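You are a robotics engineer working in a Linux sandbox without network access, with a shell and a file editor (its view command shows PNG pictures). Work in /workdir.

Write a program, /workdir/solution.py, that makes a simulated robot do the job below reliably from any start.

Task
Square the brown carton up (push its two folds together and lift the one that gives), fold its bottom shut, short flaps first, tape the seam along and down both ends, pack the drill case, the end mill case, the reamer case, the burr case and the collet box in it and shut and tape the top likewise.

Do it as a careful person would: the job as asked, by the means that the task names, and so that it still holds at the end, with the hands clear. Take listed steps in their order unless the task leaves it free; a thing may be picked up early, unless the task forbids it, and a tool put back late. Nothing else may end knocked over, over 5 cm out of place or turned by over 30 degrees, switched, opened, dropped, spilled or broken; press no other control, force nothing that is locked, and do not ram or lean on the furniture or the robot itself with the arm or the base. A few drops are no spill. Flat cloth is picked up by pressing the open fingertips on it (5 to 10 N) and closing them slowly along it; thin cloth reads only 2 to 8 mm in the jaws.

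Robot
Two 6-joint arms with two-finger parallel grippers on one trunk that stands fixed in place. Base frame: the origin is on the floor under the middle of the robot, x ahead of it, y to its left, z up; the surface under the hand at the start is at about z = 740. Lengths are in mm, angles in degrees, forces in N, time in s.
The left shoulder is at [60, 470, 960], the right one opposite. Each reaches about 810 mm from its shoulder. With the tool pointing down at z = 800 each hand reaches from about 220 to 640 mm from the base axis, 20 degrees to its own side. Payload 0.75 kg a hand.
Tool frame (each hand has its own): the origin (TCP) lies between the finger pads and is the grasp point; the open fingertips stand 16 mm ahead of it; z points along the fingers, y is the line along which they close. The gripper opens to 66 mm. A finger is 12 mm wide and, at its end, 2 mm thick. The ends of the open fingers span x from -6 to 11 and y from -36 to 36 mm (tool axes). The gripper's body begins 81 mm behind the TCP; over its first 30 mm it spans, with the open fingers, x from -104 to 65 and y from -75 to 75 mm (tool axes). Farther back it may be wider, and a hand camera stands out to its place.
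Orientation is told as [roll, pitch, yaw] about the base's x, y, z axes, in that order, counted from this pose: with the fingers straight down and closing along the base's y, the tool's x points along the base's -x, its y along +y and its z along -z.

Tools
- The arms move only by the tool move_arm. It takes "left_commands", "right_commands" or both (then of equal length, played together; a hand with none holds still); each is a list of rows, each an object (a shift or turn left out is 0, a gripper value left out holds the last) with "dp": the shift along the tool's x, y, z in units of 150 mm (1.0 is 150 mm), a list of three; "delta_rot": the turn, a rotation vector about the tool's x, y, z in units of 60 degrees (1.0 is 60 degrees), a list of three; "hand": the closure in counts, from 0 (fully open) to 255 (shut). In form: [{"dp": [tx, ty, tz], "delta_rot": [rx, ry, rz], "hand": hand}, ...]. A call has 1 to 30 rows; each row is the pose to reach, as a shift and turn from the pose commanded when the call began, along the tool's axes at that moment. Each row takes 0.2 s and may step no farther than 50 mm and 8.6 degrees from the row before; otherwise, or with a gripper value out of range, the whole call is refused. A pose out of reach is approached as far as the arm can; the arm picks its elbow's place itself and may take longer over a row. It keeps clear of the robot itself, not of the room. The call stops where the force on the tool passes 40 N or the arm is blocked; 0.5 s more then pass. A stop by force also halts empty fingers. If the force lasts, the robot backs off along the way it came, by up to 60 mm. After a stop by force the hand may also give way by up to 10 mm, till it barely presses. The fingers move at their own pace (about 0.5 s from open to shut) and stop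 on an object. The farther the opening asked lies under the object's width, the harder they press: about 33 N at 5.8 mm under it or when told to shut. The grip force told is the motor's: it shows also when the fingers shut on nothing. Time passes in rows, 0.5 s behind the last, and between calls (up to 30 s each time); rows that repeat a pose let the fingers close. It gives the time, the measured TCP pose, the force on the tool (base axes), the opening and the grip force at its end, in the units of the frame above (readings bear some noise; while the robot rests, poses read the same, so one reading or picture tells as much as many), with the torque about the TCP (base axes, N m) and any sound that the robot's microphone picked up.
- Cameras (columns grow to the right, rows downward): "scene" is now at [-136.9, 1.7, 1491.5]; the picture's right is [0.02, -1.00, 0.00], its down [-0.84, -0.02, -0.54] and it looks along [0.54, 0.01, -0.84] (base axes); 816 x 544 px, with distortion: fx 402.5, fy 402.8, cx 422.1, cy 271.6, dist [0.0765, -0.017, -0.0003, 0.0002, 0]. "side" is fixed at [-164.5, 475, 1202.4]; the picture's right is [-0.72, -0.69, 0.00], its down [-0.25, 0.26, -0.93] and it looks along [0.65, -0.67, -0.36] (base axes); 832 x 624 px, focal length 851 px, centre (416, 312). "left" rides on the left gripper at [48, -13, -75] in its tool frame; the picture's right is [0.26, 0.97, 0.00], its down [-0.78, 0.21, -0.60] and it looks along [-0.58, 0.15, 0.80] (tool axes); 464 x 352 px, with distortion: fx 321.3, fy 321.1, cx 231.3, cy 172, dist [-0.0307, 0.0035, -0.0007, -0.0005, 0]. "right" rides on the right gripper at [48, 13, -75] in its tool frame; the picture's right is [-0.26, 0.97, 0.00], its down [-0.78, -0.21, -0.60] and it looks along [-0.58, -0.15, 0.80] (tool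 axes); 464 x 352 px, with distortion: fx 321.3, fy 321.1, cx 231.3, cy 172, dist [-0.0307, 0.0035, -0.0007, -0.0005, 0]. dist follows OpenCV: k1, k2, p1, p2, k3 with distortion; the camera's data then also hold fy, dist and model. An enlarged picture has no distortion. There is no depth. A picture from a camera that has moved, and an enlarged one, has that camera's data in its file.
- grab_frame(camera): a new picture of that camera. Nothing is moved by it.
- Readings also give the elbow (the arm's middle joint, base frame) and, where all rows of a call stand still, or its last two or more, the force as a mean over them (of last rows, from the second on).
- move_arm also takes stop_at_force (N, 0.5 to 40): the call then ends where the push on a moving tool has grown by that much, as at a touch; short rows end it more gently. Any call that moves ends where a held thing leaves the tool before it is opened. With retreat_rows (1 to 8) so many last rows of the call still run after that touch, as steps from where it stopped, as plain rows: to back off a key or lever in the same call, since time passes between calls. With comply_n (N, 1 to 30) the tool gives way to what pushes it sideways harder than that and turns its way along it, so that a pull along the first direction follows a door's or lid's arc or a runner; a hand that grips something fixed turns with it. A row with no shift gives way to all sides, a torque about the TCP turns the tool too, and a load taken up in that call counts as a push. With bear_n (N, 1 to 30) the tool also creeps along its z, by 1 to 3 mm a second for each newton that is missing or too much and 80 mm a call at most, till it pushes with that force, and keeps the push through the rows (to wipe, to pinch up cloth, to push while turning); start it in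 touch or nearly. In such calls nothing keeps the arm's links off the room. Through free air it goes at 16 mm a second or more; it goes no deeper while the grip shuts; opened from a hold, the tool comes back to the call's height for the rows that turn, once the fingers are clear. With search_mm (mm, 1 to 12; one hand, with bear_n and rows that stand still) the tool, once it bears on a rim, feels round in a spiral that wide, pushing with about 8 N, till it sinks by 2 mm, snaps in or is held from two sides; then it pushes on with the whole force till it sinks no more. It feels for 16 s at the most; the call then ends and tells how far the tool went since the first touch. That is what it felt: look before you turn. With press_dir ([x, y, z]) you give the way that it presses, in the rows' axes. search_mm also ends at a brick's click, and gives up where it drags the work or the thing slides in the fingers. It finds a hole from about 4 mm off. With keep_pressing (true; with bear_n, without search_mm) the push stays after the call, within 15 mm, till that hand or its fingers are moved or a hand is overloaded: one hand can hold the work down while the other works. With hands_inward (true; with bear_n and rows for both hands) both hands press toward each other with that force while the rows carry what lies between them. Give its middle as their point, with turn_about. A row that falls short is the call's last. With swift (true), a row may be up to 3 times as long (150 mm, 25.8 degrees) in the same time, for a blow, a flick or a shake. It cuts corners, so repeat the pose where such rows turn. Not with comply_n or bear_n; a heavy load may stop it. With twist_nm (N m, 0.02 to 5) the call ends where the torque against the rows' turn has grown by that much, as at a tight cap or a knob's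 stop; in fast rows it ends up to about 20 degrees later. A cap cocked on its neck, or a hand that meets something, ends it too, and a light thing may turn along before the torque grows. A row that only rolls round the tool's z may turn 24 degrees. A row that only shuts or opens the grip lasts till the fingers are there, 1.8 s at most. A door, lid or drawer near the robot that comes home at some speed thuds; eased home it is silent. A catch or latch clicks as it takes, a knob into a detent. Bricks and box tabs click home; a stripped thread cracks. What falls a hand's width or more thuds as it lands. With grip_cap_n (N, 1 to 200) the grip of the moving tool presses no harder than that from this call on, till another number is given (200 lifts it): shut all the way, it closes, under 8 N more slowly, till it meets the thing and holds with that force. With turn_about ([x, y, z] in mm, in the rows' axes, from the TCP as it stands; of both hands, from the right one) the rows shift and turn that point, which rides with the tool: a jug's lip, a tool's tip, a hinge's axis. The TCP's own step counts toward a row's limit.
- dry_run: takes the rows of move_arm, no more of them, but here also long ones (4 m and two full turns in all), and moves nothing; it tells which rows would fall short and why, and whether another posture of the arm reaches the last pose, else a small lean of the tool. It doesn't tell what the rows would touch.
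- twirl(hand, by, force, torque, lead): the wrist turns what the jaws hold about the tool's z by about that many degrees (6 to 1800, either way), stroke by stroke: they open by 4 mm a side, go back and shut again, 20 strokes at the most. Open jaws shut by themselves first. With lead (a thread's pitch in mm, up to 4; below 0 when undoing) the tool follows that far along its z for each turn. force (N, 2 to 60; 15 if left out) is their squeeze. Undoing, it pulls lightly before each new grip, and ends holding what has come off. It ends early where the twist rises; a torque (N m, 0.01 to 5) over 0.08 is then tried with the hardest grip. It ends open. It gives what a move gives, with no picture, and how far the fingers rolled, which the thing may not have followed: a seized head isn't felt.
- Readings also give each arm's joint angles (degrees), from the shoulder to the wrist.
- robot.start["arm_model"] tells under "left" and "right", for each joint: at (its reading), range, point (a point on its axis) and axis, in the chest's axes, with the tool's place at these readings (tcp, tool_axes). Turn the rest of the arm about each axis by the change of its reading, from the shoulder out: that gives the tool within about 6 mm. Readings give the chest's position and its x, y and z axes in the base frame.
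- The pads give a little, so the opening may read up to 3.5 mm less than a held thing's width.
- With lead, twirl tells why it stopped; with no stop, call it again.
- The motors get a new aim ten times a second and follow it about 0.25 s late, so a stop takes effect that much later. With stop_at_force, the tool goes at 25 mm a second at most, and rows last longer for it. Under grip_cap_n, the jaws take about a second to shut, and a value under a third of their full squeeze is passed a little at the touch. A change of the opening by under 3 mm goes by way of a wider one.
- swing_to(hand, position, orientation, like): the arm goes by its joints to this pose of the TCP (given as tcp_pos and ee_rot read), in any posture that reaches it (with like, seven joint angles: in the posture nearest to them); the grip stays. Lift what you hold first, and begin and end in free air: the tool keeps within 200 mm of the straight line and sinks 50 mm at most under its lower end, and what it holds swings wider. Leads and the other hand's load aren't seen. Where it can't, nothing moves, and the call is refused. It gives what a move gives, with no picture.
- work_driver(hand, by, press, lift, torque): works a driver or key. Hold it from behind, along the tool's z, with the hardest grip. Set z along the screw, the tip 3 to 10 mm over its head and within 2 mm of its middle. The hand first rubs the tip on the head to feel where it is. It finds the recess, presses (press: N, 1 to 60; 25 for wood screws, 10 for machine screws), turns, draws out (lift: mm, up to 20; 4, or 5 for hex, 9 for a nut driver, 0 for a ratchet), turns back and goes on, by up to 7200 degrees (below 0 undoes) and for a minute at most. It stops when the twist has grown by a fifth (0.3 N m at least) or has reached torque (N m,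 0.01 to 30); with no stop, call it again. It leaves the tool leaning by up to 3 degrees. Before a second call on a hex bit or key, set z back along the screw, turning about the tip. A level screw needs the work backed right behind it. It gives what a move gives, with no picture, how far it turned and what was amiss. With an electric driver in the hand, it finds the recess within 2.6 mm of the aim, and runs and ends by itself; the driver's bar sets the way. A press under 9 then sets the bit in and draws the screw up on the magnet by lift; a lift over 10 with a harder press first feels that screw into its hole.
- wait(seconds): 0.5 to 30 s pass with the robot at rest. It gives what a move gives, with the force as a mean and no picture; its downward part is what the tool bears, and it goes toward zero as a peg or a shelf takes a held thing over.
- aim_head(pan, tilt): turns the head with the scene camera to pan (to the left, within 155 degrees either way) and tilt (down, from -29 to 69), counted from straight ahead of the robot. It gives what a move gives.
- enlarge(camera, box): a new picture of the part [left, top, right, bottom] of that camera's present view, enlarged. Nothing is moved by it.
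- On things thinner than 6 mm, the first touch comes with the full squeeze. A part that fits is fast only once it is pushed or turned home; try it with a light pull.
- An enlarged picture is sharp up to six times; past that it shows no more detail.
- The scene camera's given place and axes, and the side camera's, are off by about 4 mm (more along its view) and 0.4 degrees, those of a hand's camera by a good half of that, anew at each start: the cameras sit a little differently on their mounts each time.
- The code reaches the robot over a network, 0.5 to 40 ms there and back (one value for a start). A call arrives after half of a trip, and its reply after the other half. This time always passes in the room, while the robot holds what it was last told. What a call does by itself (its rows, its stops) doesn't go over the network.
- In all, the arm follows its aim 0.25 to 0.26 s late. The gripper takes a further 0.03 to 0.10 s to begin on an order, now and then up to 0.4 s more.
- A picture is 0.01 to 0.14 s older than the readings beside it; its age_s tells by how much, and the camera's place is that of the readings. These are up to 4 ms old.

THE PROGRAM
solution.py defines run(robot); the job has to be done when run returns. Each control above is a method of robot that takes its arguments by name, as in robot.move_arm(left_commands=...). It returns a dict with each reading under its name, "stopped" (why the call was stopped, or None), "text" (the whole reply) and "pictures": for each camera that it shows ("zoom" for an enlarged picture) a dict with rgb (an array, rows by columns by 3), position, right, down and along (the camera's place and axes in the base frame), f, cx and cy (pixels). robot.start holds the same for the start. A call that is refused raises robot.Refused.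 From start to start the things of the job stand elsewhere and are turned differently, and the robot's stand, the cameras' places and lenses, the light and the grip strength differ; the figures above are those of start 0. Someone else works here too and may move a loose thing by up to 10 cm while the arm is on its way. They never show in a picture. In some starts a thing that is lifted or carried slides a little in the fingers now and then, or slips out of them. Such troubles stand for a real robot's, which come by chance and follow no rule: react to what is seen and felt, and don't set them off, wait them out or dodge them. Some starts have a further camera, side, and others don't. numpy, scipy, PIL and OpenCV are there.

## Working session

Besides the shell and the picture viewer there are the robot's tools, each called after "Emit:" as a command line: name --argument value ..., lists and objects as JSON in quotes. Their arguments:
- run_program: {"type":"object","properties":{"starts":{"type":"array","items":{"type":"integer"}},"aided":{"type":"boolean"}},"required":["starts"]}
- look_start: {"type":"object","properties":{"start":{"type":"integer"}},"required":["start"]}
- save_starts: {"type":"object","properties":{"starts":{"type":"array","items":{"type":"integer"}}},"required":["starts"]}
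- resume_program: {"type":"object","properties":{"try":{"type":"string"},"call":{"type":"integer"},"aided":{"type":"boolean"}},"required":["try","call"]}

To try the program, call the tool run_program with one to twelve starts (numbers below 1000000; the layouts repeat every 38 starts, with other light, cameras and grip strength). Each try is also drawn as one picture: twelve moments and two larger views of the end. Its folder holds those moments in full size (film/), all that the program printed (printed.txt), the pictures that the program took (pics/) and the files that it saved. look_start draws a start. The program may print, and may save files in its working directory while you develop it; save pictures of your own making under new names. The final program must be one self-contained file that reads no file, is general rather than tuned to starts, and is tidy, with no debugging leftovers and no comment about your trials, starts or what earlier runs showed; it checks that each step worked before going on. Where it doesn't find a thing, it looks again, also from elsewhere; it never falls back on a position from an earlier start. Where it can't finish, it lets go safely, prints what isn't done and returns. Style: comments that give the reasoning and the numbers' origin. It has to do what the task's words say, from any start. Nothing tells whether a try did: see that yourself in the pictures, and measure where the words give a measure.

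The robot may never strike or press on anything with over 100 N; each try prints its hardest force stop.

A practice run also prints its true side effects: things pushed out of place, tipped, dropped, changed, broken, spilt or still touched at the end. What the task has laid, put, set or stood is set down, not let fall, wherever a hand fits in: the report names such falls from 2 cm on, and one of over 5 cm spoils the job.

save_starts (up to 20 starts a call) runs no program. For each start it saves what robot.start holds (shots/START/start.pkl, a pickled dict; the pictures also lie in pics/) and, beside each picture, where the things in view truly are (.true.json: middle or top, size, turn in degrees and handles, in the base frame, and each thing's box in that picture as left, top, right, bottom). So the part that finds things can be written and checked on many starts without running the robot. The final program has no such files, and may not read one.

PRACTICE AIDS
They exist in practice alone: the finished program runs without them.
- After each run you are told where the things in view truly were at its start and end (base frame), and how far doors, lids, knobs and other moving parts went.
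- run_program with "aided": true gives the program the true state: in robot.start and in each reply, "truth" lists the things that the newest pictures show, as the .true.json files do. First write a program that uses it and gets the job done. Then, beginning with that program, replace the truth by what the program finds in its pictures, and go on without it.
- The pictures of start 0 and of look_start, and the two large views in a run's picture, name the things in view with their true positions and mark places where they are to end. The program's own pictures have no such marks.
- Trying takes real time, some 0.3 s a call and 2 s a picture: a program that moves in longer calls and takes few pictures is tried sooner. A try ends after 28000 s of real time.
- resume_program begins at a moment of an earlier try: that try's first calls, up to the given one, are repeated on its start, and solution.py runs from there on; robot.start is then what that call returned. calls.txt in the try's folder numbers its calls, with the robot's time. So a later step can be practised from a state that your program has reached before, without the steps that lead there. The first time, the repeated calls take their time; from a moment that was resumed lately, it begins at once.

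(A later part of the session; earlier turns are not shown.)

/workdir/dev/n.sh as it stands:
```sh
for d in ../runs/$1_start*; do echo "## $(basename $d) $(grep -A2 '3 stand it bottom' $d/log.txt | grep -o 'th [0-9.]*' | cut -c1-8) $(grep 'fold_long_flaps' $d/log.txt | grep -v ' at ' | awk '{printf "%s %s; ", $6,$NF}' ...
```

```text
truly, at the start (base frame, mm): drill case middle [374.0, -118.0, 751.0], turned 95.0 degrees; brown carton inside top [488.0, -194.0, 818.0], turned -93.0 degrees; end mill case middle [479.0, 5.0, 752.0], turned -20.0 degrees; reamer case middle [341.0, 156.0, 753.0], turned 20.0 degrees; burr case middle [461.0, 152.0, 750.0], turned 0.0 degrees; collet box middle [378.0, -15.0, 764.0], turned -66.0 degrees; brown carton left bottom flap middle [449.0, -167.0, 748.0], turned to 0.0 degrees (shut 90.0, open 0.0); brown carton front bottom flap middle [444.0, -192.0, 742.0], turned to 0.0 degrees (shut 90.0, open 0.0); brown carton back bottom flap middle [438.0, -342.0, 751.0], turned to 0.0 degrees (shut 90.0, open 0.0); brown carton left wall middle [531.0, -171.0, 748.0], turned to 2.0 degrees (shut 90.0, open 0.0); brown carton right bottom flap middle [440.0, -367.0, 744.0], turned to -0.0 degrees (shut 90.0, open 0.0); brown carton back wall middle [524.0, -346.0, 751.0], turned to 178.0 degrees (shut 90.0, open 0.0); brown carton right wall middle [523.0, -371.0, 744.0], turned to 2.0 degrees (shut 90.0, open 0.0); brown carton left top flap middle [614.0, -174.0, 748.0], turned to 0.0 degrees (shut 90.0, open 0.0); brown carton front top flap middle [617.0, -200.0, 742.0], turned to 0.0 degrees (shut 90.0, open 0.0); brown carton back top flap middle [610.0, -349.0, 751.0], turned to 0.0 degrees (shut 90.0, open 0.0)
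truly, at the end (base frame, mm): brown carton middle [452.0, -42.0, 790.0], turned -40.0 degrees; drill case middle [446.0, -131.0, 758.0], turned -130.0 degrees; brown carton inside top [402.0, -100.0, 748.0], turned -40.0 degrees; end mill case middle [363.0, -67.0, 759.0], turned 53.0 degrees; reamer case middle [404.0, -97.0, 756.0], turned 50.0 degrees; burr case middle [385.0, -127.0, 779.0], turned -130.0 degrees; collet box middle [434.0, -67.0, 793.0], turned -128.0 degrees; blue tape gun middle [479.0, -581.0, 769.0], turned 22.0 degrees; brown carton back top flap middle [382.0, -134.0, 838.0], turned to 90.2 degrees (shut 90.0, open 0.0); brown carton right top flap middle [452.0, -145.0, 834.0], turned to 90.0 degrees (shut 90.0, open 0.0); brown carton back wall middle [357.0, -163.0, 790.0], turned to 92.6 degrees (shut 90.0, open 0.0); brown carton right wall middle [482.0, -168.0, 790.0], turned to 87.4 degrees (shut 90.0, open 0.0)
truly, parts that move: brown carton left bottom flap turns from 90 (shut) to 0 (open) degrees: 0 at the start, 0 to 159.3 on the way, 89.7 at the end; brown carton front bottom flap turns from 90 (shut) to 0 (open) degrees: 0 at the start, 0 to 90.4 on the way, 90 at the end; brown carton back bottom flap turns from 90 (shut) to 0 (open) degrees: 0 at the start, -1.5 to 90.4 on the way, 90 at the end; brown carton left wall turns from 90 (shut) to 0 (open) degrees: 2 at the start, 2 to 96.6 on the way, 87.4 at the end; brown carton right bottom flap turns from 90 (shut) to 0 (open) degrees: -0 at the start, -0 to 161.6 on the way, 89.7 at the end; brown carton back wall turns from 90 (shut) to 0 (open) degrees: 178 at the start, 83.4 to 178 on the way, 92.6 at the end; brown carton right wall turns from 90 (shut) to 0 (open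) degrees: 2 at the start, 2 to 96.6 on the way, 87.4 at the end; brown carton left top flap turns from 90 (shut) to 0 (open) degrees: 0 at the start, 0 to 145.2 on the way, 90 at the end

start 208: the program ran to its end; ended at 1244 s after 611 calls; force stops 0; side effects: none; picture: runs/121_start208/film.png
truly, at the start (base frame, mm): brown carton middle [495.0, -174.0, 742.0], turned -109.0 degrees; drill case middle [352.0, -23.0, 751.0], turned 94.0 degrees; brown carton inside top [455.0, -160.0, 818.0], turned -109.0 degrees; end mill case middle [338.0, 89.0, 752.0], turned 157.0 degrees; reamer case middle [495.0, 15.0, 753.0], turned 116.0 degrees; burr case middle [310.0, 193.0, 750.0], turned 17.0 degrees; collet box middle [612.0, 48.0, 764.0], turned 38.0 degrees; brown carton front bottom flap middle [413.0, -146.0, 742.0], turned to 0.0 degrees (shut 90.0, open 0.0); brown carton left bottom flap middle [425.0, -124.0, 748.0], turned to 0.0 degrees (shut 90.0, open 0.0); brown carton back bottom flap middle [365.0, -288.0, 751.0], turned to 0.0 degrees (shut 90.0, open 0.0); brown carton left wall middle [503.0, -150.0, 748.0], turned to 2.0 degrees (shut 90.0, open 0.0); brown carton right bottom flap middle [361.0, -313.0, 744.0], turned to -0.0 degrees (shut 90.0, open 0.0); brown carton back wall middle [447.0, -316.0, 751.0], turned to 178.0 degrees (shut 90.0, open 0.0); brown carton left top flap middle [581.0, -176.0, 748.0], turned to 0.0 degrees (shut 90.0, open 0.0); brown carton front top flap middle [577.0, -201.0, 742.0], turned to 0.0 degrees (shut 90.0, open 0.0); brown carton back top flap middle [529.0, -343.0, 751.0], turned to 0.0 degrees (shut 90.0, open 0.0)
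truly, at the end (base frame, mm): brown carton middle [448.0, -41.0, 790.0], turned -39.0 degrees; drill case middle [441.0, -128.0, 758.0], turned -128.0 degrees; brown carton inside top [399.0, -100.0, 748.0], turned -39.0 degrees; end mill case middle [359.0, -60.0, 759.0], turned 49.0 degrees; reamer case middle [397.0, -97.0, 756.0], turned -128.0 degrees; burr case middle [384.0, -118.0, 779.0], turned 51.0 degrees; collet box middle [430.0, -63.0, 793.0], turned 140.0 degrees; blue tape gun middle [397.0, -524.0, 769.0], turned 21.0 degrees; brown carton back top flap middle [375.0, -131.0, 838.0], turned to 90.1 degrees (shut 90.0, open 0.0); brown carton right top flap middle [449.0, -141.0, 834.0], turned to 90.0 degrees (shut 90.0, open 0.0); brown carton back wall middle [351.0, -161.0, 790.0], turned to 90.4 degrees (shut 90.0, open 0.0); brown carton right wall middle [478.0, -165.0, 790.0], turned to 89.6 degrees (shut 90.0, open 0.0)
truly, parts that move: brown carton front bottom flap turns from 90 (shut) to 0 (open) degrees: 0 at the start, -0.2 to 90.6 on the way, 90 at the end; brown carton left bottom flap turns from 90 (shut) to 0 (open) degrees: 0 at the start, 0 to 163.3 on the way, 89.7 at the end; brown carton back bottom flap turns from 90 (shut) to 0 (open) degrees: 0 at the start, 0 to 90.6 on the way, 90 at the end; brown carton left wall turns from 90 (shut) to 0 (open) degrees: 2 at the start, 2 to 98.5 on the way, 89.6 at the end; brown carton right bottom flap turns from 90 (shut) to 0 (open) degrees: -0 at the start, -0 to 163.3 on the way, 89.7 at the end; brown carton back wall turns from 90 (shut) to 0 (open) degrees: 178 at the start, 81.5 to 178 on the way, 90.4 at the end; brown carton left top flap turns from 90 (shut) to 0 (open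) degrees: 0 at the start, 0 to 145.2 on the way, 90 at the end; brown carton front top flap turns from 90 (shut) to 0 (open) degrees: 0 at the start, -123.4 to 90.3 on the way, 90.3 at the end

start 210: the program ran to its end; ended at 1333 s after 678 calls; force stops 0; side effects: none; picture: runs/121_start210/film.png
truly, at the start (base frame, mm): brown carton middle [437.0, -156.0, 742.0], turned -130.0 degrees; drill case middle [482.0, 215.0, 751.0], turned 62.0 degrees; brown carton inside top [405.0, -129.0, 818.0], turned -130.0 degrees; end mill case middle [334.0, 293.0, 752.0], turned 94.0 degrees; reamer case middle [476.0, 65.0, 753.0], turned -154.0 degrees; burr case middle [322.0, 144.0, 750.0], turned -131.0 degrees; collet box middle [603.0, 226.0, 764.0], turned 64.0 degrees; brown carton left bottom flap middle [390.0, -84.0, 748.0], turned to 0.0 degrees (shut 90.0, open 0.0); brown carton front bottom flap middle [371.0, -100.0, 742.0], turned to 0.0 degrees (shut 90.0, open 0.0); brown carton left wall middle [453.0, -137.0, 748.0], turned to 2.0 degrees (shut 90.0, open 0.0); brown carton back bottom flap middle [274.0, -215.0, 751.0], turned to 0.0 degrees (shut 90.0, open 0.0); brown carton right bottom flap middle [261.0, -237.0, 744.0], turned to -0.0 degrees (shut 90.0, open 0.0); brown carton back wall middle [340.0, -271.0, 751.0], turned to 178.0 degrees (shut 90.0, open 0.0); brown carton left top flap middle [516.0, -190.0, 748.0], turned to 0.0 degrees (shut 90.0, open 0.0); brown carton front top flap middle [503.0, -211.0, 742.0], turned to 0.0 degrees (shut 90.0, open 0.0); brown carton back top flap middle [406.0, -326.0, 751.0], turned to 0.0 degrees (shut 90.0, open 0.0)
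truly, at the end (base frame, mm): brown carton middle [446.0, -36.0, 790.0], turned -39.0 degrees; drill case middle [444.0, -120.0, 758.0], turned 51.0 degrees; brown carton inside top [398.0, -96.0, 748.0], turned -39.0 degrees; end mill case middle [361.0, -55.0, 759.0], turned 50.0 degrees; reamer case middle [402.0, -90.0, 756.0], turned 51.0 degrees; burr case middle [389.0, -113.0, 779.0], turned 50.0 degrees; collet box middle [429.0, -57.0, 793.0], turned 142.0 degrees; blue tape gun middle [450.0, -518.0, 769.0], turned 14.0 degrees; brown carton back top flap middle [376.0, -127.0, 838.0], turned to 90.2 degrees (shut 90.0, open 0.0); brown carton right top flap middle [448.0, -137.0, 834.0], turned to 90.0 degrees (shut 90.0, open 0.0); brown carton back wall middle [352.0, -157.0, 790.0], turned to 91.0 degrees (shut 90.0, open 0.0); brown carton right wall middle [478.0, -161.0, 790.0], turned to 89.0 degrees (shut 90.0, open 0.0)
truly, parts that move: brown carton left bottom flap turns from 90 (shut) to 0 (open) degrees: 0 at the start, 0 to 159.6 on the way, 89.7 at the end; brown carton front bottom flap turns from 90 (shut) to 0 (open) degrees: 0 at the start, -0.1 to 90.5 on the way, 90 at the end; brown carton left wall turns from 90 (shut) to 0 (open) degrees: 2 at the start, 2 to 98 on the way, 89 at the end; brown carton back bottom flap turns from 90 (shut) to 0 (open) degrees: 0 at the start, 0 to 90.5 on the way, 90 at the end; brown carton right bottom flap turns from 90 (shut) to 0 (open) degrees: -0 at the start, -0 to 160.8 on the way, 89.7 at the end; brown carton back wall turns from 90 (shut) to 0 (open) degrees: 178 at the start, 82 to 178 on the way, 91 at the end; brown carton left top flap turns from 90 (shut) to 0 (open) degrees: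 0 at the start, 0 to 145.2 on the way, 90 at the end; brown carton front top flap turns from 90 (shut) to 0 (open) degrees: 0 at the start, -120.5 to 90.3 on the way, 90.3 at the end

start 220: the program ran to its end; ended at 1333 s after 641 calls; force stops 0; side effects: none; picture: runs/121_start220/film.png
truly, at the start (base frame, mm): brown carton middle [346.0, -267.0, 742.0], turned 1.0 degrees; drill case middle [545.0, 26.0, 751.0], turned 30.0 degrees; brown carton inside top [346.0, -309.0, 818.0], turned 1.0 degrees; end mill case middle [364.0, 46.0, 752.0], turned 153.0 degrees; reamer case middle [518.0, -73.0, 753.0], turned -15.0 degrees; burr case middle [362.0, 187.0, 750.0], turned 131.0 degrees; collet box middle [491.0, 140.0, 764.0], turned -107.0 degrees; brown carton back bottom flap middle [497.0, -352.0, 751.0], turned to 0.0 degrees (shut 90.0, open 0.0); brown carton front bottom flap middle [347.0, -354.0, 742.0], turned to 0.0 degrees (shut 90.0, open 0.0); brown carton left bottom flap middle [322.0, -350.0, 748.0], turned to 0.0 degrees (shut 90.0, open 0.0); brown carton back wall middle [496.0, -265.0, 751.0], turned to 178.0 degrees (shut 90.0, open 0.0); brown carton right bottom flap middle [522.0, -347.0, 744.0], turned to -0.0 degrees (shut 90.0, open 0.0); brown carton left wall middle [321.0, -268.0, 748.0], turned to 2.0 degrees (shut 90.0, open 0.0); brown carton back top flap middle [494.0, -179.0, 751.0], turned to 0.0 degrees (shut 90.0, open 0.0); brown carton left top flap middle [319.0, -185.0, 748.0], turned to 0.0 degrees (shut 90.0, open 0.0); brown carton front top flap middle [345.0, -181.0, 742.0], turned to 0.0 degrees (shut 90.0, open 0.0)
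truly, at the end (base frame, mm): brown carton middle [452.0, -44.0, 790.0], turned -40.0 degrees; drill case middle [452.0, -134.0, 758.0], turned 48.0 degrees; brown carton inside top [403.0, -103.0, 748.0], turned -40.0 degrees; end mill case middle [363.0, -67.0, 759.0], turned -125.0 degrees; reamer case middle [404.0, -100.0, 756.0], turned 52.0 degrees; burr case middle [385.0, -122.0, 779.0], turned -126.0 degrees; collet box middle [432.0, -66.0, 793.0], turned 49.0 degrees; blue tape gun middle [476.0, -571.0, 769.0], turned -1.0 degrees; brown carton back top flap middle [379.0, -134.0, 838.0], turned to 90.1 degrees (shut 90.0, open 0.0); brown carton right top flap middle [453.0, -144.0, 834.0], turned to 90.0 degrees (shut 90.0, open 0.0); brown carton back wall middle [355.0, -163.0, 790.0], turned to 90.4 degrees (shut 90.0, open 0.0); brown carton right wall middle [482.0, -168.0, 790.0], turned to 89.6 degrees (shut 90.0, open 0.0)
truly, parts that move: brown carton back bottom flap turns from 90 (shut) to 0 (open) degrees: 0 at the start, -1.5 to 90.5 on the way, 90 at the end; brown carton front bottom flap turns from 90 (shut) to 0 (open) degrees: 0 at the start, 0 to 90.5 on the way, 90 at the end; brown carton left bottom flap turns from 90 (shut) to 0 (open) degrees: 0 at the start, 0 to 160.9 on the way, 89.7 at the end; brown carton back wall turns from 90 (shut) to 0 (open) degrees: 178 at the start, 82.1 to 178 on the way, 90.4 at the end; brown carton right bottom flap turns from 90 (shut) to 0 (open) degrees: -0 at the start, -0 to 161.4 on the way, 89.7 at the end; brown carton left wall turns from 90 (shut) to 0 (open) degrees: 2 at the start, 2 to 97.9 on the way, 89.6 at the end; brown carton back top flap turns from 90 (shut) to 0 (open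) degrees: 0 at the start, -126.8 to 90.3 on the way, 90.1 at the end; brown carton left top flap turns from 90 (shut) to 0 (open) degrees: 0 at the start, 0 to 145.2 on the way, 90 at the end

start 173: the program ran to its end; ended at 1240 s after 606 calls; force stops 0; side effects: none; picture: runs/121_start173/film.png
truly, at the start (base frame, mm): brown carton middle [370.0, -142.0, 742.0], turned -47.0 degrees; drill case middle [401.0, 183.0, 751.0], turned 29.0 degrees; brown carton inside top [340.0, -171.0, 818.0], turned -47.0 degrees; end mill case middle [579.0, 344.0, 752.0], turned 102.0 degrees; reamer case middle [350.0, 76.0, 753.0], turned -175.0 degrees; burr case middle [559.0, 101.0, 750.0], turned -12.0 degrees; collet box middle [603.0, 227.0, 764.0], turned 106.0 degrees; brown carton left wall middle [353.0, -124.0, 748.0], turned to 2.0 degrees (shut 90.0, open 0.0); brown carton left bottom flap middle [293.0, -180.0, 748.0], turned to 0.0 degrees (shut 90.0, open 0.0); brown carton left top flap middle [414.0, -68.0, 748.0], turned to 0.0 degrees (shut 90.0, open 0.0); brown carton front bottom flap middle [307.0, -201.0, 742.0], turned to 0.0 degrees (shut 90.0, open 0.0); brown carton front top flap middle [434.0, -84.0, 742.0], turned to 0.0 degrees (shut 90.0, open 0.0); brown carton back wall middle [472.0, -252.0, 751.0], turned to 178.0 degrees (shut 90.0, open 0.0); brown carton back bottom flap middle [409.0, -311.0, 751.0], turned to 0.0 degrees (shut 90.0, open 0.0); brown carton back top flap middle [536.0, -193.0, 751.0], turned to 0.0 degrees (shut 90.0, open 0.0); brown carton right bottom flap middle [429.0, -327.0, 744.0], turned to -0.0 degrees (shut 90.0, open 0.0)
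truly, at the end (base frame, mm): brown carton middle [447.0, -41.0, 790.0], turned -39.0 degrees; drill case middle [445.0, -127.0, 758.0], turned -129.0 degrees; brown carton inside top [399.0, -100.0, 748.0], turned -39.0 degrees; end mill case middle [357.0, -61.0, 759.0], turned -128.0 degrees; reamer case middle [399.0, -97.0, 756.0], turned 53.0 degrees; burr case middle [380.0, -121.0, 779.0], turned -128.0 degrees; collet box middle [428.0, -65.0, 793.0], turned 141.0 degrees; blue tape gun middle [512.0, -513.0, 769.0], turned 0.0 degrees; brown carton back top flap middle [375.0, -131.0, 838.0], turned to 90.1 degrees (shut 90.0, open 0.0); brown carton right top flap middle [448.0, -141.0, 834.0], turned to 90.0 degrees (shut 90.0, open 0.0); brown carton back wall middle [351.0, -160.0, 790.0], turned to 90.2 degrees (shut 90.0, open 0.0); brown carton right wall middle [478.0, -165.0, 790.0], turned to 89.8 degrees (shut 90.0, open 0.0)
truly, parts that move: brown carton left wall turns from 90 (shut) to 0 (open) degrees: 2 at the start, 2 to 98.6 on the way, 89.8 at the end; brown carton left bottom flap turns from 90 (shut) to 0 (open) degrees: 0 at the start, 0 to 161.5 on the way, 89.7 at the end; brown carton left top flap turns from 90 (shut) to 0 (open) degrees: 0 at the start, 0 to 145.2 on the way, 90 at the end; brown carton front bottom flap turns from 90 (shut) to 0 (open) degrees: 0 at the start, -0.3 to 90.6 on the way, 90 at the end; brown carton front top flap turns from 90 (shut) to 0 (open) degrees: 0 at the start, -123.9 to 90.3 on the way, 90.3 at the end; brown carton back wall turns from 90 (shut) to 0 (open) degrees: 178 at the start, 81.4 to 178 on the way, 90.2 at the end; brown carton back bottom flap turns from 90 (shut) to 0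 (open) degrees: 0 at the start, -1.5 to 90.6 on the way, 90 at the end; brown carton back top flap turns from 90 (shut) to 0 (open) degrees: 0 at the start, -122.4 to 90.3 on the way, 90.1 at the end

start 174: the program ran to its end; ended at 1245 s after 612 calls; force stops 0; side effects: none; picture: runs/121_start174/film.png
truly, at the start (base frame, mm): brown carton middle [368.0, -93.0, 742.0], turned -61.0 degrees; drill case middle [364.0, 111.0, 751.0], turned -78.0 degrees; brown carton inside top [331.0, -113.0, 818.0], turned -61.0 degrees; end mill case middle [534.0, 304.0, 752.0], turned -76.0 degrees; reamer case middle [525.0, 158.0, 753.0], turned -3.0 degrees; burr case middle [369.0, 302.0, 750.0], turned 11.0 degrees; collet box middle [563.0, -25.0, 764.0], turned 38.0 degrees; brown carton left wall middle [356.0, -71.0, 748.0], turned to 2.0 degrees (shut 90.0, open 0.0); brown carton left bottom flap middle [283.0, -111.0, 748.0], turned to 0.0 degrees (shut 90.0, open 0.0); brown carton front bottom flap middle [292.0, -135.0, 742.0], turned to 0.0 degrees (shut 90.0, open 0.0); brown carton left top flap middle [428.0, -31.0, 748.0], turned to 0.0 degrees (shut 90.0, open 0.0); brown carton front top flap middle [443.0, -51.0, 742.0], turned to 0.0 degrees (shut 90.0, open 0.0); brown carton back wall middle [440.0, -224.0, 751.0], turned to 178.0 degrees (shut 90.0, open 0.0); brown carton back bottom flap middle [365.0, -266.0, 751.0], turned to 0.0 degrees (shut 90.0, open 0.0); brown carton right wall middle [452.0, -246.0, 744.0], turned to 2.0 degrees (shut 90.0, open 0.0); brown carton right bottom flap middle [380.0, -286.0, 744.0], turned to -0.0 degrees (shut 90.0, open 0.0)
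truly, at the end (base frame, mm): brown carton middle [450.0, -44.0, 790.0], turned -38.0 degrees; drill case middle [446.0, -129.0, 758.0], turned -128.0 degrees; brown carton inside top [402.0, -104.0, 748.0], turned -38.0 degrees; end mill case middle [534.0, 304.0, 752.0], turned -76.0 degrees; reamer case middle [402.0, -101.0, 756.0], turned -125.0 degrees; burr case middle [389.0, -123.0, 779.0], turned 55.0 degrees; collet box middle [431.0, -67.0, 793.0], turned 54.0 degrees; blue tape gun middle [449.0, -478.0, 769.0], turned -17.0 degrees; brown carton back top flap middle [380.0, -136.0, 838.0], turned to 90.2 degrees (shut 90.0, open 0.0); brown carton right top flap middle [453.0, -144.0, 833.0], turned to 91.2 degrees (shut 90.0, open 0.0); brown carton back wall middle [356.0, -166.0, 790.0], turned to 90.7 degrees (shut 90.0, open 0.0); brown carton right wall middle [483.0, -168.0, 790.0], turned to 89.3 degrees (shut 90.0, open 0.0)
truly, parts that move: brown carton left wall turns from 90 (shut) to 0 (open) degrees: 2 at the start, 2 to 98.1 on the way, 89.3 at the end; brown carton left bottom flap turns from 90 (shut) to 0 (open) degrees: 0 at the start, 0 to 160.5 on the way, 90.8 at the end; brown carton front bottom flap turns from 90 (shut) to 0 (open) degrees: 0 at the start, -0.1 to 90.6 on the way, 90 at the end; brown carton left top flap turns from 90 (shut) to 0 (open) degrees: 0 at the start, 0 to 159.5 on the way, 96.5 at the end; brown carton front top flap turns from 90 (shut) to 0 (open) degrees: 0 at the start, -120.1 to 90.4 on the way, 90.4 at the end; brown carton back wall turns from 90 (shut) to 0 (open) degrees: 178 at the start, 81.9 to 178 on the way, 90.7 at the end; brown carton back bottom flap turns from 90 (shut) to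 0 (open) degrees: 0 at the start, -1.5 to 90.6 on the way, 90 at the end; brown carton right wall turns from 90 (shut) to 0 (open) degrees: 2 at the start, 2 to 98.1 on the way, 89.3 at the end
```

```bash
cd /workdir/dev; bash n.sh 121; grep -n "^==\|picked" ../runs/121_start174/log.txt | cut -c1-160; grep -n "def shows_inside" -A32 ../src/c_vision.py; cat simc4.txt | head
```

```text
## 121_start173 th 87.4 -32.0 m15; -39.0 m18;  == [606] 12 fold and tape its top t=1240 cpu=106 h
## 121_start174 th 88.5 -36.0 m21; -38.0 m18;  == [612] 12 fold and tape its top t=1245 cpu=112 h
  at clear_table:1982 > improve:1968 > carry:1907 > glide:437 > send:355
Trying to make room: stopped in row 10 (left hand): the held thing left the tool; the commanded pose is now the measured one.
  at clear_table:1982 > improve:1966 > f:101 > pick:1893 > check_held:1901
Trying to make room: the drill case is not squarely in the jaws (0.1 mm).
## 121_start191 th 88.2 -36.0 m20; -39.0 m18;  == [666] 12 fold and tape its top t=1343 cpu=105 h
  [178] fold gave False 6.5
  [189] fold gave False 8
  [200] fold gave False 5
  at square_up:2093
Trying to square the carton up: the fold did not give.
## 121_start192 th 89.1 -41.0 m21; -40.0 m18;  == [627] 12 fold and tape its top t=1273 cpu=107 h
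  at seal:2393 > f:101 > fold_long_flaps:2185
Trying to fold and tape its bottom: the left fingers do not keep both long flaps down.
## 121_start194 th 88.1 -35.0 m19; -40.0 m18; -40.0 m18;  == [695] 12 fold and tape its top t=1393 cpu=129 h
  at clear_table:1982 > improve:1966 > f:101 > pick:1895 > move:382
Trying to make room: stopped in row 6 (left hand): the held thing left the tool; the commanded pose is now the measured one.
  at seal:2395 > tape:2349 > carry_gun:2256 > glide:437 > send:355
Trying to fold and tape its top: stopped in row 1 (right hand): the held thing left the tool; the commanded pose is now the measured one.
## 121_start196 th 87.8 -35.0 m19; -40.0 m18;  == [627] 12 fold and tape its top t=1257 cpu=104 h
## 121_start198 th 88.5 -37.0 m21; -40.0 m18;  == [617] 12 fold and tape its top t=1248 cpu=108 h
## 121_start206 th 88.9 -33.0 m18; -41.0 m18;  == [601] 12 fold and tape its top t=1217 cpu=103 h
## 121_start207 th 86.5 -33.0 m20; -40.0 m18;  == [666] 12 fold and tape its top t=1374 cpu=150 h
  at clear_table:1982 > improve:1966 > f:101 > pick:1880 > aim_at:1875
Trying to make room: the collet box has been moved.
## 121_start208 th 89.5 -33.0 m15; -39.0 m18;  == [611] 12 fold and tape its top t=1244 cpu=98 he
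## 121_start210 th 88.6 -34.0 m19; -39.0 m18;  == [678] 12 fold and tape its top t=1333 cpu=111 h
  at clear_table:1982 > improve:1966 > f:101 > pick:1893 > check_held:1901
Trying to make room: the drill case is not squarely in the jaws (0.0 mm).
  [153] fold gave False 6.5
  [164] fold gave False 8
  [175] fold gave False 5
  at square_up:2093
Trying to square the carton up: the fold did not give.
  at pack:2001 > f:101 > pick:1895 > move:382 > follow:379
Trying to pack the drill case: stopped in row 11 (left hand): the held thing left the tool; the commanded pose is now the measured one.
  at pack:2001 > f:101 > pick:1895 > move:382 > follow:379
Trying to pack the drill case: stopped in row 8 (left hand): the held thing left the tool; the commanded pose is now the measured one.
## 121_start220 th 87.7 -34.0 m18; -39.0 m18;  == [641] 12 fold and tape its top t=1333 cpu=102 h
  at pack:2001 > f:101 > pick:1880 > aim_at:1875
Trying to pack the drill case: the drill case has been moved.
  [384] ABOVE drill case [ 564.1 -759.9   90.     0. ]
1:== [50] 0 look over the table t=118 cpu=9 heard 
4:  [67] picked reamer case left (np.float64(180.0), np.float64(0.0), np.float64(0.0), np.float64(0.0)) [528.8 151.3  -2.8   0. ] true [525.0, 158.0, 753.0] w 2
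5:  [86] picked drill case left (np.float64(180.0), np.float64(-10.0), np.float64(0.0), np.float64(0.0)) [367.1 110.3 101.9   0. ] true [364.0, 111.0, 751.0] w 
9:== [88] TROUBLE t=197 cpu=21 heard 
14:== [108] TROUBLE t=229 cpu=29 heard 
17:  [127] picked drill case left (np.float64(0.0), np.float64(10.0), np.float64(0.0), np.float64(0.0)) [271.2 222.8 146.6   0. ] true [270.0, 224.0, 751.0] w 4
18:  [144] picked collet box left (np.float64(270.0), np.float64(40.0), np.float64(12.0), np.float64(0.0)) [566.6 -28.8  39.3   0. ] true [563.0, -25.0, 764.0] 
19:== [153] 1 make room t=312 cpu=41 heard 
23:== [199] 2 square the carton up t=422 cpu=45 heard 
26:== [216] 3 stand it bottom up t=457 cpu=49 heard 
35:== [336] 4 fold and tape its bottom t=686 cpu=66 heard  ripheard: ripheard: ripheard: ripheard: rip, ripheard: snap
38:== [354] 5 turn it over t=734 cpu=70 heard 
41:== [375] 6 spread its flaps t=772 cpu=73 heard 
44:  [387] picked drill case left (np.int64(180), np.int64(18), np.int64(0), np.int64(26)) [556.8 178.3  90.3   0. ] true [552.0, 183.0, 751.0] w 44.7 sunk 1.0
45:== [397] 7 pack the drill case t=812 cpu=78 heard 
47:== [400] 8 pack the end mill case t=812 cpu=79 heard 
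49:  [412] picked reamer case left (np.int64(0), np.int64(12), np.int64(0), np.int64(24)) [480.8 199.8  90.    0. ] true [479.0, 205.0, 753.0] w 25.6 sunk 1.3
50:== [422] 9 pack the reamer case t=848 cpu=83 heard 
53:  [434] picked burr case left (np.int64(0), np.int64(6), np.int64(0), np.int64(22)) [373.4 302.4  10.7   0. ] true [369.0, 302.0, 750.0] w 35.5 sunk 0.6
54:== [444] 10 pack the burr case t=880 cpu=86 heard 
57:  [456] picked collet box left (np.int64(0), np.int64(18), np.int64(0), np.int64(0)) [485.5 385.5  89.3   0. ] true [482.0, 390.0, 764.0] w 44.6 sunk 0.7
59:== [469] 11 pack the collet box t=914 cpu=92 heard 
69:== [612] 12 fold and tape its top t=1245 cpu=112 heard ard: ripheard: ripheard: ripheard: rip, snap, ripheard: snap
467:def shows_inside(view, carton, name):
468-    """The thinnest case shows 500 mm2 of its colour."""
469-    return colour_inside(view, carton, name).sum() > 120 * view.scale(carton.rim) ** 2
470-
471-
472-def off_middle(view, carton, name):
473-    """How far a case lies from midway between the short walls; its lid is some 25 mm under the rim."""
474-    mask = cv2.morphologyEx(np.uint8(colour_inside(view, carton, name) > 0.5), cv2.MORPH_OPEN, disc(3))
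475-    points = [view.point(pixel[::-1], carton.height - 25) for pixel in np.argwhere(mask)[::3]]
476-    return np.percentile((points - carton.rim) @ carton.sides[1][2], [2, 98]).mean() if points else np.inf
477-
478-
479-def shows_tape(view, carton, end):
480-    """Whether tape shows on the seam and down the left end (1) or the right one (-1). Its tint is
481-    stronger than the card's beside it by 0.4, or else, in the end's shade, it is a fifth lighter.
482-    Bare card differs by 0.04 at most."""
483-    def looks(point, way):
484-        patch = np.array([point + 11 * i * carton.across + 3 * j * way for i in (-1, 1) for j in (-1, 1)])
485-        return vec(*(np.divide(*view.total(values, patch)) for values in (view.strength, np.log(view.level))))
486-
487-    spots = [(carton.rim + along * carton.along + 2 * Z, carton.along) for along in range(-90, 91, 10) if end > 0]
488-    spots += [(carton.rim + end * (LONG / 2 + 4) * carton.along - down * Z, Z) for down in (12, 22, 32)]
489-    return all(max((looks(point, way) - looks(point + side * carton.across, way)).max() for side in (-50, 50)) > 0.09
490-               for point, way in spots)
491-
492-
493-def find_tips(view, pose, empty):
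494-    """The pixels where the ends of the open fingers are seen, by their side in the tool's y.
495-    Each makes a dark wedge, once the opening in its frame is filled, with lighter all round.
496-    What was as dark in the view `empty`, taken with the arms at rest, is no finger."""
497-    sides, scale = (-34, 34), view.scale(pose.p)
498-    ends = view.pixels([tip_of(pose, side) for side in sides])
499-    near, pattern = np.zeros(view.shape, np.uint8), np.zeros(view.shape, np.float32)
```

```bash
cd /workdir/dev; sed -n 440,470p ../src/c_vision.py; grep -n "CASES = " -A12 ../src/a_model.py; grep -n "SLOTS" -B3 -A10 ../src/e_paths.py | head -60; cat t50.py; python3 t50.py 121_start174 400 397; ls ../runs/121_start174/pics | sed -n 1,6p
```

```text
        for side in range(4):
            carton = max((with_flap(carton, side, angle) for angle in range(-110, 111, 5)),
                         key=lambda option: view.total(evidence, *option.solids())[0]
                         - doubt * abs(option.flaps[side] - guess.flaps[side]))
        found = walls(carton, 25)
        if found is None or np.abs(np.subtract(carton.flaps, before)).max() <= 10:
            break
        carton = found
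    return found and fit_edges(view, evidence, found)


def find_unturned(view, evidence, guess):
    """The carton that should stand, if one that still lies covers the card better; else None."""
    lying = find_lying(view, evidence, vec(guess.x, guess.y, guess.yaw - 180, 15))
    standing = None if lying is None else find_standing(view, evidence, guess)
    if standing and view.total(evidence, *standing.solids())[0] > view.total(evidence, *lying_solids(lying))[0]:
        return None
    return lying


def colour_inside(view, carton, name):
    """Where a case's colour shows in the carton's mouth. Shade deepens the card's tint, so the
    colour has to be strong."""
    mouth = placed(block(NONE, (LONG, SHORT, 0)), carton, carton.height)
    return view.coloured(CASES[name][0], fade=1.55) * view.outline(mouth)


def shows_inside(view, carton, name):
    """The thinnest case shows 500 mm2 of its colour."""
    return colour_inside(view, carton, name).sum() > 120 * view.scale(carton.rim) ** 2

216-# these the gripper's rail, camera and mount pass the walls and flaps by 13 mm or more. The collet
217-# box is aimed 2.5 mm past the middle, by which the arm that brings it falls short.
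218-Slot = namedtuple('Slot', 'along across rest tilt lean ahead')
219:SLOTS = {'drill case': Slot(-56, -8, 0, 26, 18, 26), 'end mill case': Slot(56, -8, 0, -26, 18, 26),
220-         'reamer case': Slot(0, -5, 0, 0, 12, 24), 'burr case': Slot(0, 22, 26, 0, 6, 22),
221-         'collet box': Slot(-2.5, -46, 26, 0, 18, 0)}
222-
223-# A way to hold a case: the turn from the case's length to the way in which the fingers lean,
224-# that lean and one to the side, and how far they are ahead of its middle.
225-Grasp = namedtuple('Grasp', 'turn lean sideways ahead')
226-
227-
228-def grasps(name, packing):
229-    """When a case is only moved on the table, the fingers may lean until the camera nears it,
230-    and sideways until one is 3 mm over the table and the other 6 mm under the lid."""
231:    size, slot = CASES[name][1], SLOTS[name]
232-    turns = range(0, 360, 90 if size[0] == size[1] else 180)
233-    if packing:
234-        return [Grasp(turn, slot.lean, 0, slot.ahead) for turn in turns]
235-    most = min(24, np.degrees((size[2] - 9) / (size[1] + 16)))
236-    return [Grasp(turn, lean, k * most, ahead) for k in (0, -0.5, 0.5, -1, 1)
237-            for ahead in {0, -slot.ahead, slot.ahead} for lean in range(-20, 51, 10) for turn in turns]
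238-
239-
240-def in_hand(name, grasp):
241-    """The tool in the axes of a case whose x is the way of the lean, from its underside's middle."""
--
257-
258-def in_carton(name, grasp, carton, height=0, share=1):
259-    """The tool with a case `height` over its slot; with `share` 0, level over the middle."""
260:    along, across, rest, tilt = SLOTS[name][:4]
261-    up = Z * cos(share * tilt) + carton.along * sin(share * tilt)
262-    frame = np.column_stack([-carton.across, np.cross(carton.across, up), up])
263-    height += rest - (DEPTH - 4) + CASES[name][1][1] / 2 * abs(sin(share * tilt))
264-    middle = carton.rim + share * along * carton.along + across * unit(carton.sides[0][1]) + height * Z
265-    tool = in_hand(name, grasp)
266-    return Pose(middle + frame @ tool.p, frame @ tool.R)
267-
268-
269-def drawing(hand, point, way, lean, roll):
270-    """The shut fingertips come down on a point and draw it along `way`, pressing with 6 N. They
import sys,glob,pickle,os; sys.path.insert(0,'/workdir/dev')
from harness import *
from PIL import Image
d=glob.glob('/workdir/runs/'+sys.argv[1])[0]; P=pickle.load(open(d+'/pics.pkl','rb'))
files=sorted(glob.glob(d+'/pics/*_zoom.png'),key=lambda f:int(os.path.basename(f).split('_')[0]))
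files=files[-len(P):]
ims=[]
for n in map(int,sys.argv[2:]):
    i=[j for j,p in enumerate(P) if p[0]==n][0]
    im=cv2.resize(np.array(Image.open(files[i]).convert('RGB')),(660,440)); cv2.putText(im,str(n),(4,24),0,.8,(255,0,255),2); ims.append(im)
ims+=[ims[0]*0]*(-len(ims)%2)
Image.fromarray(np.vstack([np.hstack(ims[k:k+2]) for k in range(0,len(ims),2)])).save('/workdir/view/s.png')
000_left.json
000_left.png
000_right.json
000_right.png
000_scene.json
000_scene.png
```

View /workdir/view/s.png

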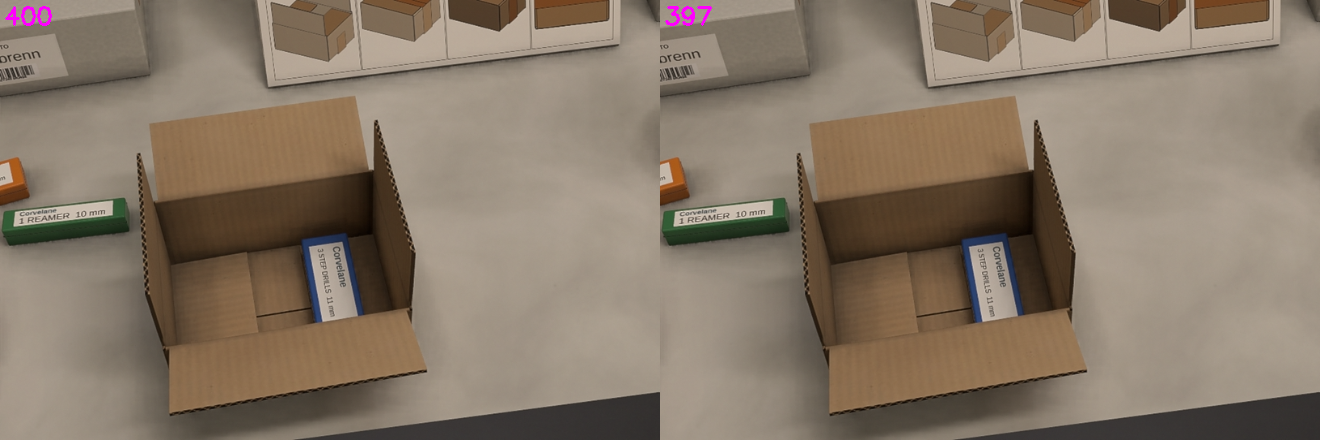

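```bash
cd /workdir/dev; sed -n 1,135p ../src/c_vision.py; grep -n "CASES" -B4 -A6 ../src/a_model.py | head -50; sed -n 1,60p ../src/d_eyes.py
```

```text
# ---------------------------------------------------------------------------------------------
# Seeing

# A tint is the logarithms of red over green and of green over blue, less the table top's; shade
# hardly changes it. For each colour: its tint's direction, how far that may be off (halfway to
# the next colour), and the least strength. Orange and card differ in strength alone.
COLOURS = {'red': (5, 22, 0.38), 'orange': (52, 15, 0.46), 'card': (54, 22, 0.17),
           'yellow': (80, 13, 0.5), 'green': (144, 40, 0.27), 'blue': (238, 40, 0.29)}


def ramp(values, low, high):
    return np.clip((values - low) / (high - low), 0, 1)


def block(middle, size):
    corners = np.array([[x, y, z] for x in (-1, 1) for y in (-1, 1) for z in (-1, 1)])
    return vec(*middle) + corners * vec(*size) / 2


def drum(middle, radius, height):
    return np.array([vec(*middle) + radius * heading(angle) + z * Z
                     for angle in range(0, 360, 15) for z in (-height / 2, height / 2)])


def disc(width):
    return cv2.getStructuringElement(cv2.MORPH_ELLIPSE, (2 * int(width / 2) + 1,) * 2)


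def placed(points, place, z=TABLE):
    """Points of a thing that stands at place = (x, y, yaw)."""
    return points @ rot(Z, place[2]).T + vec(place[0], place[1], z)


def maximise(score, guess, steps, rounds=2):
    """Nelder and Mead's search, begun anew with shorter steps since it may stall on a ridge."""
    for scale in 0.5 ** np.arange(rounds):
        simplex = np.vstack([guess, guess + scale * np.diag(steps)])
        guess = minimize(lambda x: -score(x), guess, method='Nelder-Mead',
                         options={'initial_simplex': simplex, 'xatol': 0.15, 'fatol': np.inf,
                                  'maxfev': 90 * len(guess)}).x
    return guess


class View:
    """An enlarged picture, which has no distortion, with its camera and its colours."""

    def __init__(self, picture, white=None):
        self.position = picture['position']
        self.frame = np.column_stack([picture[name] for name in ('right', 'down', 'along')])
        self.f, self.centre = picture['f'], vec(picture['cx'], picture['cy'])
        image = cv2.GaussianBlur(picture['rgb'].astype(np.float32), (0, 0), 0.7) + 4
        tint, level = -np.diff(np.log(image), axis=2), image.max(2)
        self.white = self.table_colour(tint, level) if white is None else white
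        tint -= self.white[:2]
        self.strength, self.hue = cv2.cartToPolar(tint[..., 0], tint[..., 1], angleInDegrees=True)
        self.level = level / np.float32(self.white[2])
        self.shape = level.shape

    @staticmethod
    def table_colour(tint, level):
        """The commonest of the bright and nearly grey colours."""
        tint, level, white = tint[::3, ::3], level[::3, ::3], vec(0.02, 0.1)
        for radius in (0.2, 0.1, 0.06):
            near = ((np.linalg.norm(tint - white, axis=2) < radius)
                    & (level > 0.6 * np.percentile(level, 95)))
            if near.sum() < 50:
                raise Trouble('the table is not in view')
            white = np.median(tint[near], axis=0)
        return np.r_[white, np.median(level[near])]

    def remounted(self, error):
        """The same picture from a camera shifted and turned by `error`, in its own axes."""
        view = copy(self)
        view.position = self.position + self.frame @ error[:3]
        view.frame = self.frame @ Rotation.from_rotvec(error[3:], degrees=True).as_matrix()
        return view

    def pixels(self, points):
        local = (np.atleast_2d(points) - self.position) @ self.frame
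        return self.centre + self.f * local[:, :2] / np.maximum(local[:, 2:], 10)

    def point(self, pixel, z):
        """Where the ray through a pixel meets the height z."""
        ray = self.frame @ np.r_[(pixel - self.centre) / self.f, 1]
        return self.position + ray * (z - self.position[2]) / ray[2]

    def scale(self, point):
        """Pixels for each mm at a point."""
        return self.f / ((point - self.position) @ self.frame[:, 2])

    def taken_over(self, other, mask):
        """A mask of the table in another view, redrawn for this one."""
        square = block((450, 0, TABLE), (200, 200, 0))[::2]
        warp = cv2.getPerspectiveTransform(np.float32(other.pixels(square)), np.float32(self.pixels(square)))
        return cv2.warpPerspective(mask, warp, self.shape[::-1], flags=cv2.INTER_NEAREST)

    def coloured(self, *names, fade=1):
        """From 0 to 1: how surely each pixel has one of the colours, or `fade` of its strength."""
        best = 0
        for hue, off, least in (COLOURS[name] for name in names):
            best = np.maximum(best, ramp(self.strength / fade, 0.7 * least, 1.3 * least)
                              * ramp(np.abs(wrap(self.hue - hue)), off + 4, off - 4))
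        return best * ramp(self.level, 0.08, 0.16)

    def dark(self):
        """From 0 to 1: the robot's own grey, which is under half as bright as the table."""
        return ramp(self.level, 0.55, 0.4) * ramp(self.strength, 0.3, 0.2)

    def evidence(self, *names, fade=1):
        """1 for the colours, -1 for others, and 0 where the robot may hide something."""
        match = self.coloured(*names, fade=fade)
        return (match - (1 - match) * (1 - self.dark())).astype(np.float32)

    def outline(self, *solids):
        """A mask of the convex solids, each given by its corners."""
        mask = np.zeros(self.shape, np.uint8)
        for corners in solids:
            hull = cv2.convexHull(np.int32(np.clip(self.pixels(corners), -4000, 4000) * 16))
            cv2.fillConvexPoly(mask, hull, 1, shift=4)
        return mask

    def total(self, evidence, *solids):
        """The evidence within the solids' outline, and the outline's area."""
        mask = self.outline(*solids)
        area = cv2.countNonZero(mask)
        return cv2.mean(evidence, mask)[0] * area, max(area, 1)

    def blobs(self, mask, z, least):
        """The middles of a mask's patches of over `least` mm2, taken to lie at the height z."""
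        _, _, stats, middles = cv2.connectedComponentsWithStats(np.uint8(mask))
        points = [self.point(middle, z) for middle in middles[1:]]
        return [point for point, area in zip(points, stats[1:, 4])
                if area > least * self.scale(point) ** 2 and 150 < point[0] < 800]


# ---------------------------------------------------------------------------------------------
# Looking

# Pan and tilt of the head: the first shows the whole table, the others are for looking again.
HEAD = [(-8, 50), (12, 54), (-30, 48)]
WHOLE_TABLE = vec(450, -150, TABLE), 1500

# Postures in which the head's camera sees both open fingers against the table: the place of the
# fingertips, the heading, lean and roll of `leaning`, and which way the wrist is bent. Of many
# such, these leave the least doubt about the joints' zeros (under 2 mm at the fingertips).
SHOWINGS = {LEFT: [(290, 110, 890, -40, 80, 30, 0), (430, 40, 880, -100, 40, 180, 0),
                   (280, 140, 880, -150, 30, -30, 0), (300, 140, 930, -110, 80, 60, 0),
                   (330, 20, 980, -40, 90, 60, 0), (390, 30, 840, -120, 40, 0, 1)],
            RIGHT: [(300, -440, 860, 60, 60, 0, 0), (350, -300, 980, 10, 90, 0, 0),
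                    (280, -120, 940, 90, 80, 180, 0), (430, -140, 850, 60, 60, 0, 1),
                    (320, -370, 950, 60, 90, 120, 1), (430, -200, 850, 130, 30, -150, 1)]}

# How far the camera's place and axes (as told) and each arm's joint zeros (as measured) may be off.
DOUBT = np.r_[4, 4, 6, 0.4, 0.4, 0.4, [1, 0.5, 0.8, 2, 2, 2.5] * 2]


class Eyes:
    """The head's camera, brought into agreement with the arms, and the hands' cameras."""

    def __init__(self, motion):
        self.motion, self.mounting, self.white = motion, np.zeros(6), None
        self.head = self.whole = self.backdrop = None
        self.sizes = {hand: motion.robot.start['pictures'][hand]['rgb'].shape[1::-1] for hand in HANDS}

    def aim(self, head):
        if head != self.head:
            self.motion.call('aim_head', pan=head[0], tilt=head[1])
            self.whole = self.motion.call('grab_frame', camera='scene')['pictures']['scene']
            self.head = head

    def view(self, point, width, head=HEAD[0]):
        """A picture from the head of about `width` mm round a point."""
        self.aim(head)
        whole = View(self.whole, vec(0, 0, 255))
        size = vec(*whole.shape[::-1])
        part = size * min(1, width * whole.scale(point) / size[0])
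        corner = np.clip(whole.pixels(point)[0] - part / 2, 0, size - part)
        box = np.int32([*corner, *(corner + part)]).tolist()
        view = View(self.motion.call('enlarge', camera='scene', box=box)['pictures']['zoom'], self.white)
        self.white = view.white
        return view.remounted(self.mounting)

    def hand_view(self, hand):
        """A picture from a hand, placed where the hand truly is."""
        view = View(self.motion.call('enlarge', camera=hand, box=[0, 0, *self.sizes[hand]])['pictures']['zoom'])
        q = self.motion.joints(hand)
        true, read = (chain(hand, angles)[0] for angles in (q, q - self.motion.arms[hand].zero))
        turn = true.R @ read.R.T
        view.position, view.frame = true.p + turn @ (view.position - read.p), turn @ view.frame
        return view

    def calibrate(self):
        """Show the fingers to the head's camera, and find the camera's error and the joints'
```

```bash
cd /workdir/dev; grep -l "shows_inside\|colour_inside" t*.py; for r in 121_start191 121_start210; do grep -n "^==\|fold gave\|true \[\|Trying" ../runs/$r/log.txt | sed -n 1,16p | cut -c1-200; done
```

```text
1:== [50] 0 look over the table t=117 cpu=9 heard 
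3:    true [ 478.5 -260.6  746.4] yaw -75.6 up [1.  0.2 0. ] th 2.0 | seen [ 477.5 -265.1  -75. ]
4:  [67] picked end mill case left (np.float64(0.0), np.float64(0.0), np.float64(0.0), np.float64(0.0)) [333.9 151.9 159.4   0. ] true [331.0, 156.0, 752.0] w 39.3 sunk 0.3
5:  [84] picked collet box left (np.float64(0.0), np.float64(-10.0), np.float64(12.0), np.float64(0.0)) [575.2 111.  172.1   0. ] true [573.0, 118.0, 764.0] w 45.6 sunk 0.2
6:  [102] picked burr case left (np.float64(0.0), np.float64(0.0), np.float64(0.0), np.float64(0.0)) [481.7  81.8  75.2   0. ] true [479.0, 86.0, 750.0] w 35.7 sunk -0.1
7:  [121] picked drill case left (np.float64(0.0), np.float64(0.0), np.float64(0.0), np.float64(0.0)) [318.   -7.5  38.3   0. ] true [316.0, -6.0, 751.0] w 44.8 sunk -0.2
8:  [141] picked reamer case right (np.float64(0.0), np.float64(20.0), np.float64(-23.0), np.float64(-24.0)) [609.2 -39.2  70.9   0. ] true [609.0, -37.0, 753.0] w 26.1 sunk -5.2
9:== [150] 1 make room t=316 cpu=35 heard 
11:    true [ 478.5 -260.6  746.4] yaw -75.6 up [1.  0.2 0. ] th 2.0 | seen [ 477.5 -265.1  -75. ]
12:  [178] fold gave False 6.5
13:  [189] fold gave False 8
14:  [200] fold gave False 5
16:Trying to square the carton up: the fold did not give.
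17:== [201] TROUBLE t=417 cpu=38 heard 
19:    true [ 420.  -139.   746.2] yaw -76.3 up [1.  0.2 0. ] th 2.0 | seen [ 413.1 -126.7  -86.6]
20:  [228] fold gave True 6.5
1:== [50] 0 look over the table t=118 cpu=9 heard 
3:    true [ 388.5 -213.6  746.5] yaw -130.1 up [ 0.8 -0.6  0. ] th 2.0 | seen [ 389.5 -219.1 -129.3]
5:Trying to make room: the drill case is not squarely in the jaws (0.0 mm).
6:== [67] TROUBLE t=148 cpu=16 heard 
8:    true [ 388.5 -213.4  746.4] yaw -130.1 up [ 0.8 -0.6 -0. ] th 2.0 | seen [ 389.5 -219.1 -129.3]
9:  [85] picked burr case left (np.float64(0.0), np.float64(0.0), np.float64(0.0), np.float64(0.0)) [327.2 136.   48.8   0. ] true [322.0, 144.0, 750.0] w 35.1 sunk 0.7
10:  [102] picked reamer case left (np.float64(180.0), np.float64(-10.0), np.float64(0.0), np.float64(0.0)) [486.6  63.2  26.    0. ] true [476.0, 65.0, 753.0] w 25.2 sunk 1.2
11:== [112] 1 make room t=232 cpu=32 heard 
13:    true [ 388.7 -213.5  746.5] yaw -130.1 up [ 0.8 -0.6  0. ] th 2.0 | seen [ 389.5 -219.1 -129.3]
14:  [153] fold gave False 6.5
15:  [164] fold gave False 8
16:  [175] fold gave False 5
18:Trying to square the carton up: the fold did not give.
19:== [176] TROUBLE t=368 cpu=35 heard 
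21:    true [ 413.7 -142.1  746.3] yaw -77.4 up [1.  0.2 0. ] th 2.0 | seen [ 409.3 -127.3  -87.7]
22:  [203] fold gave True 6.5
```

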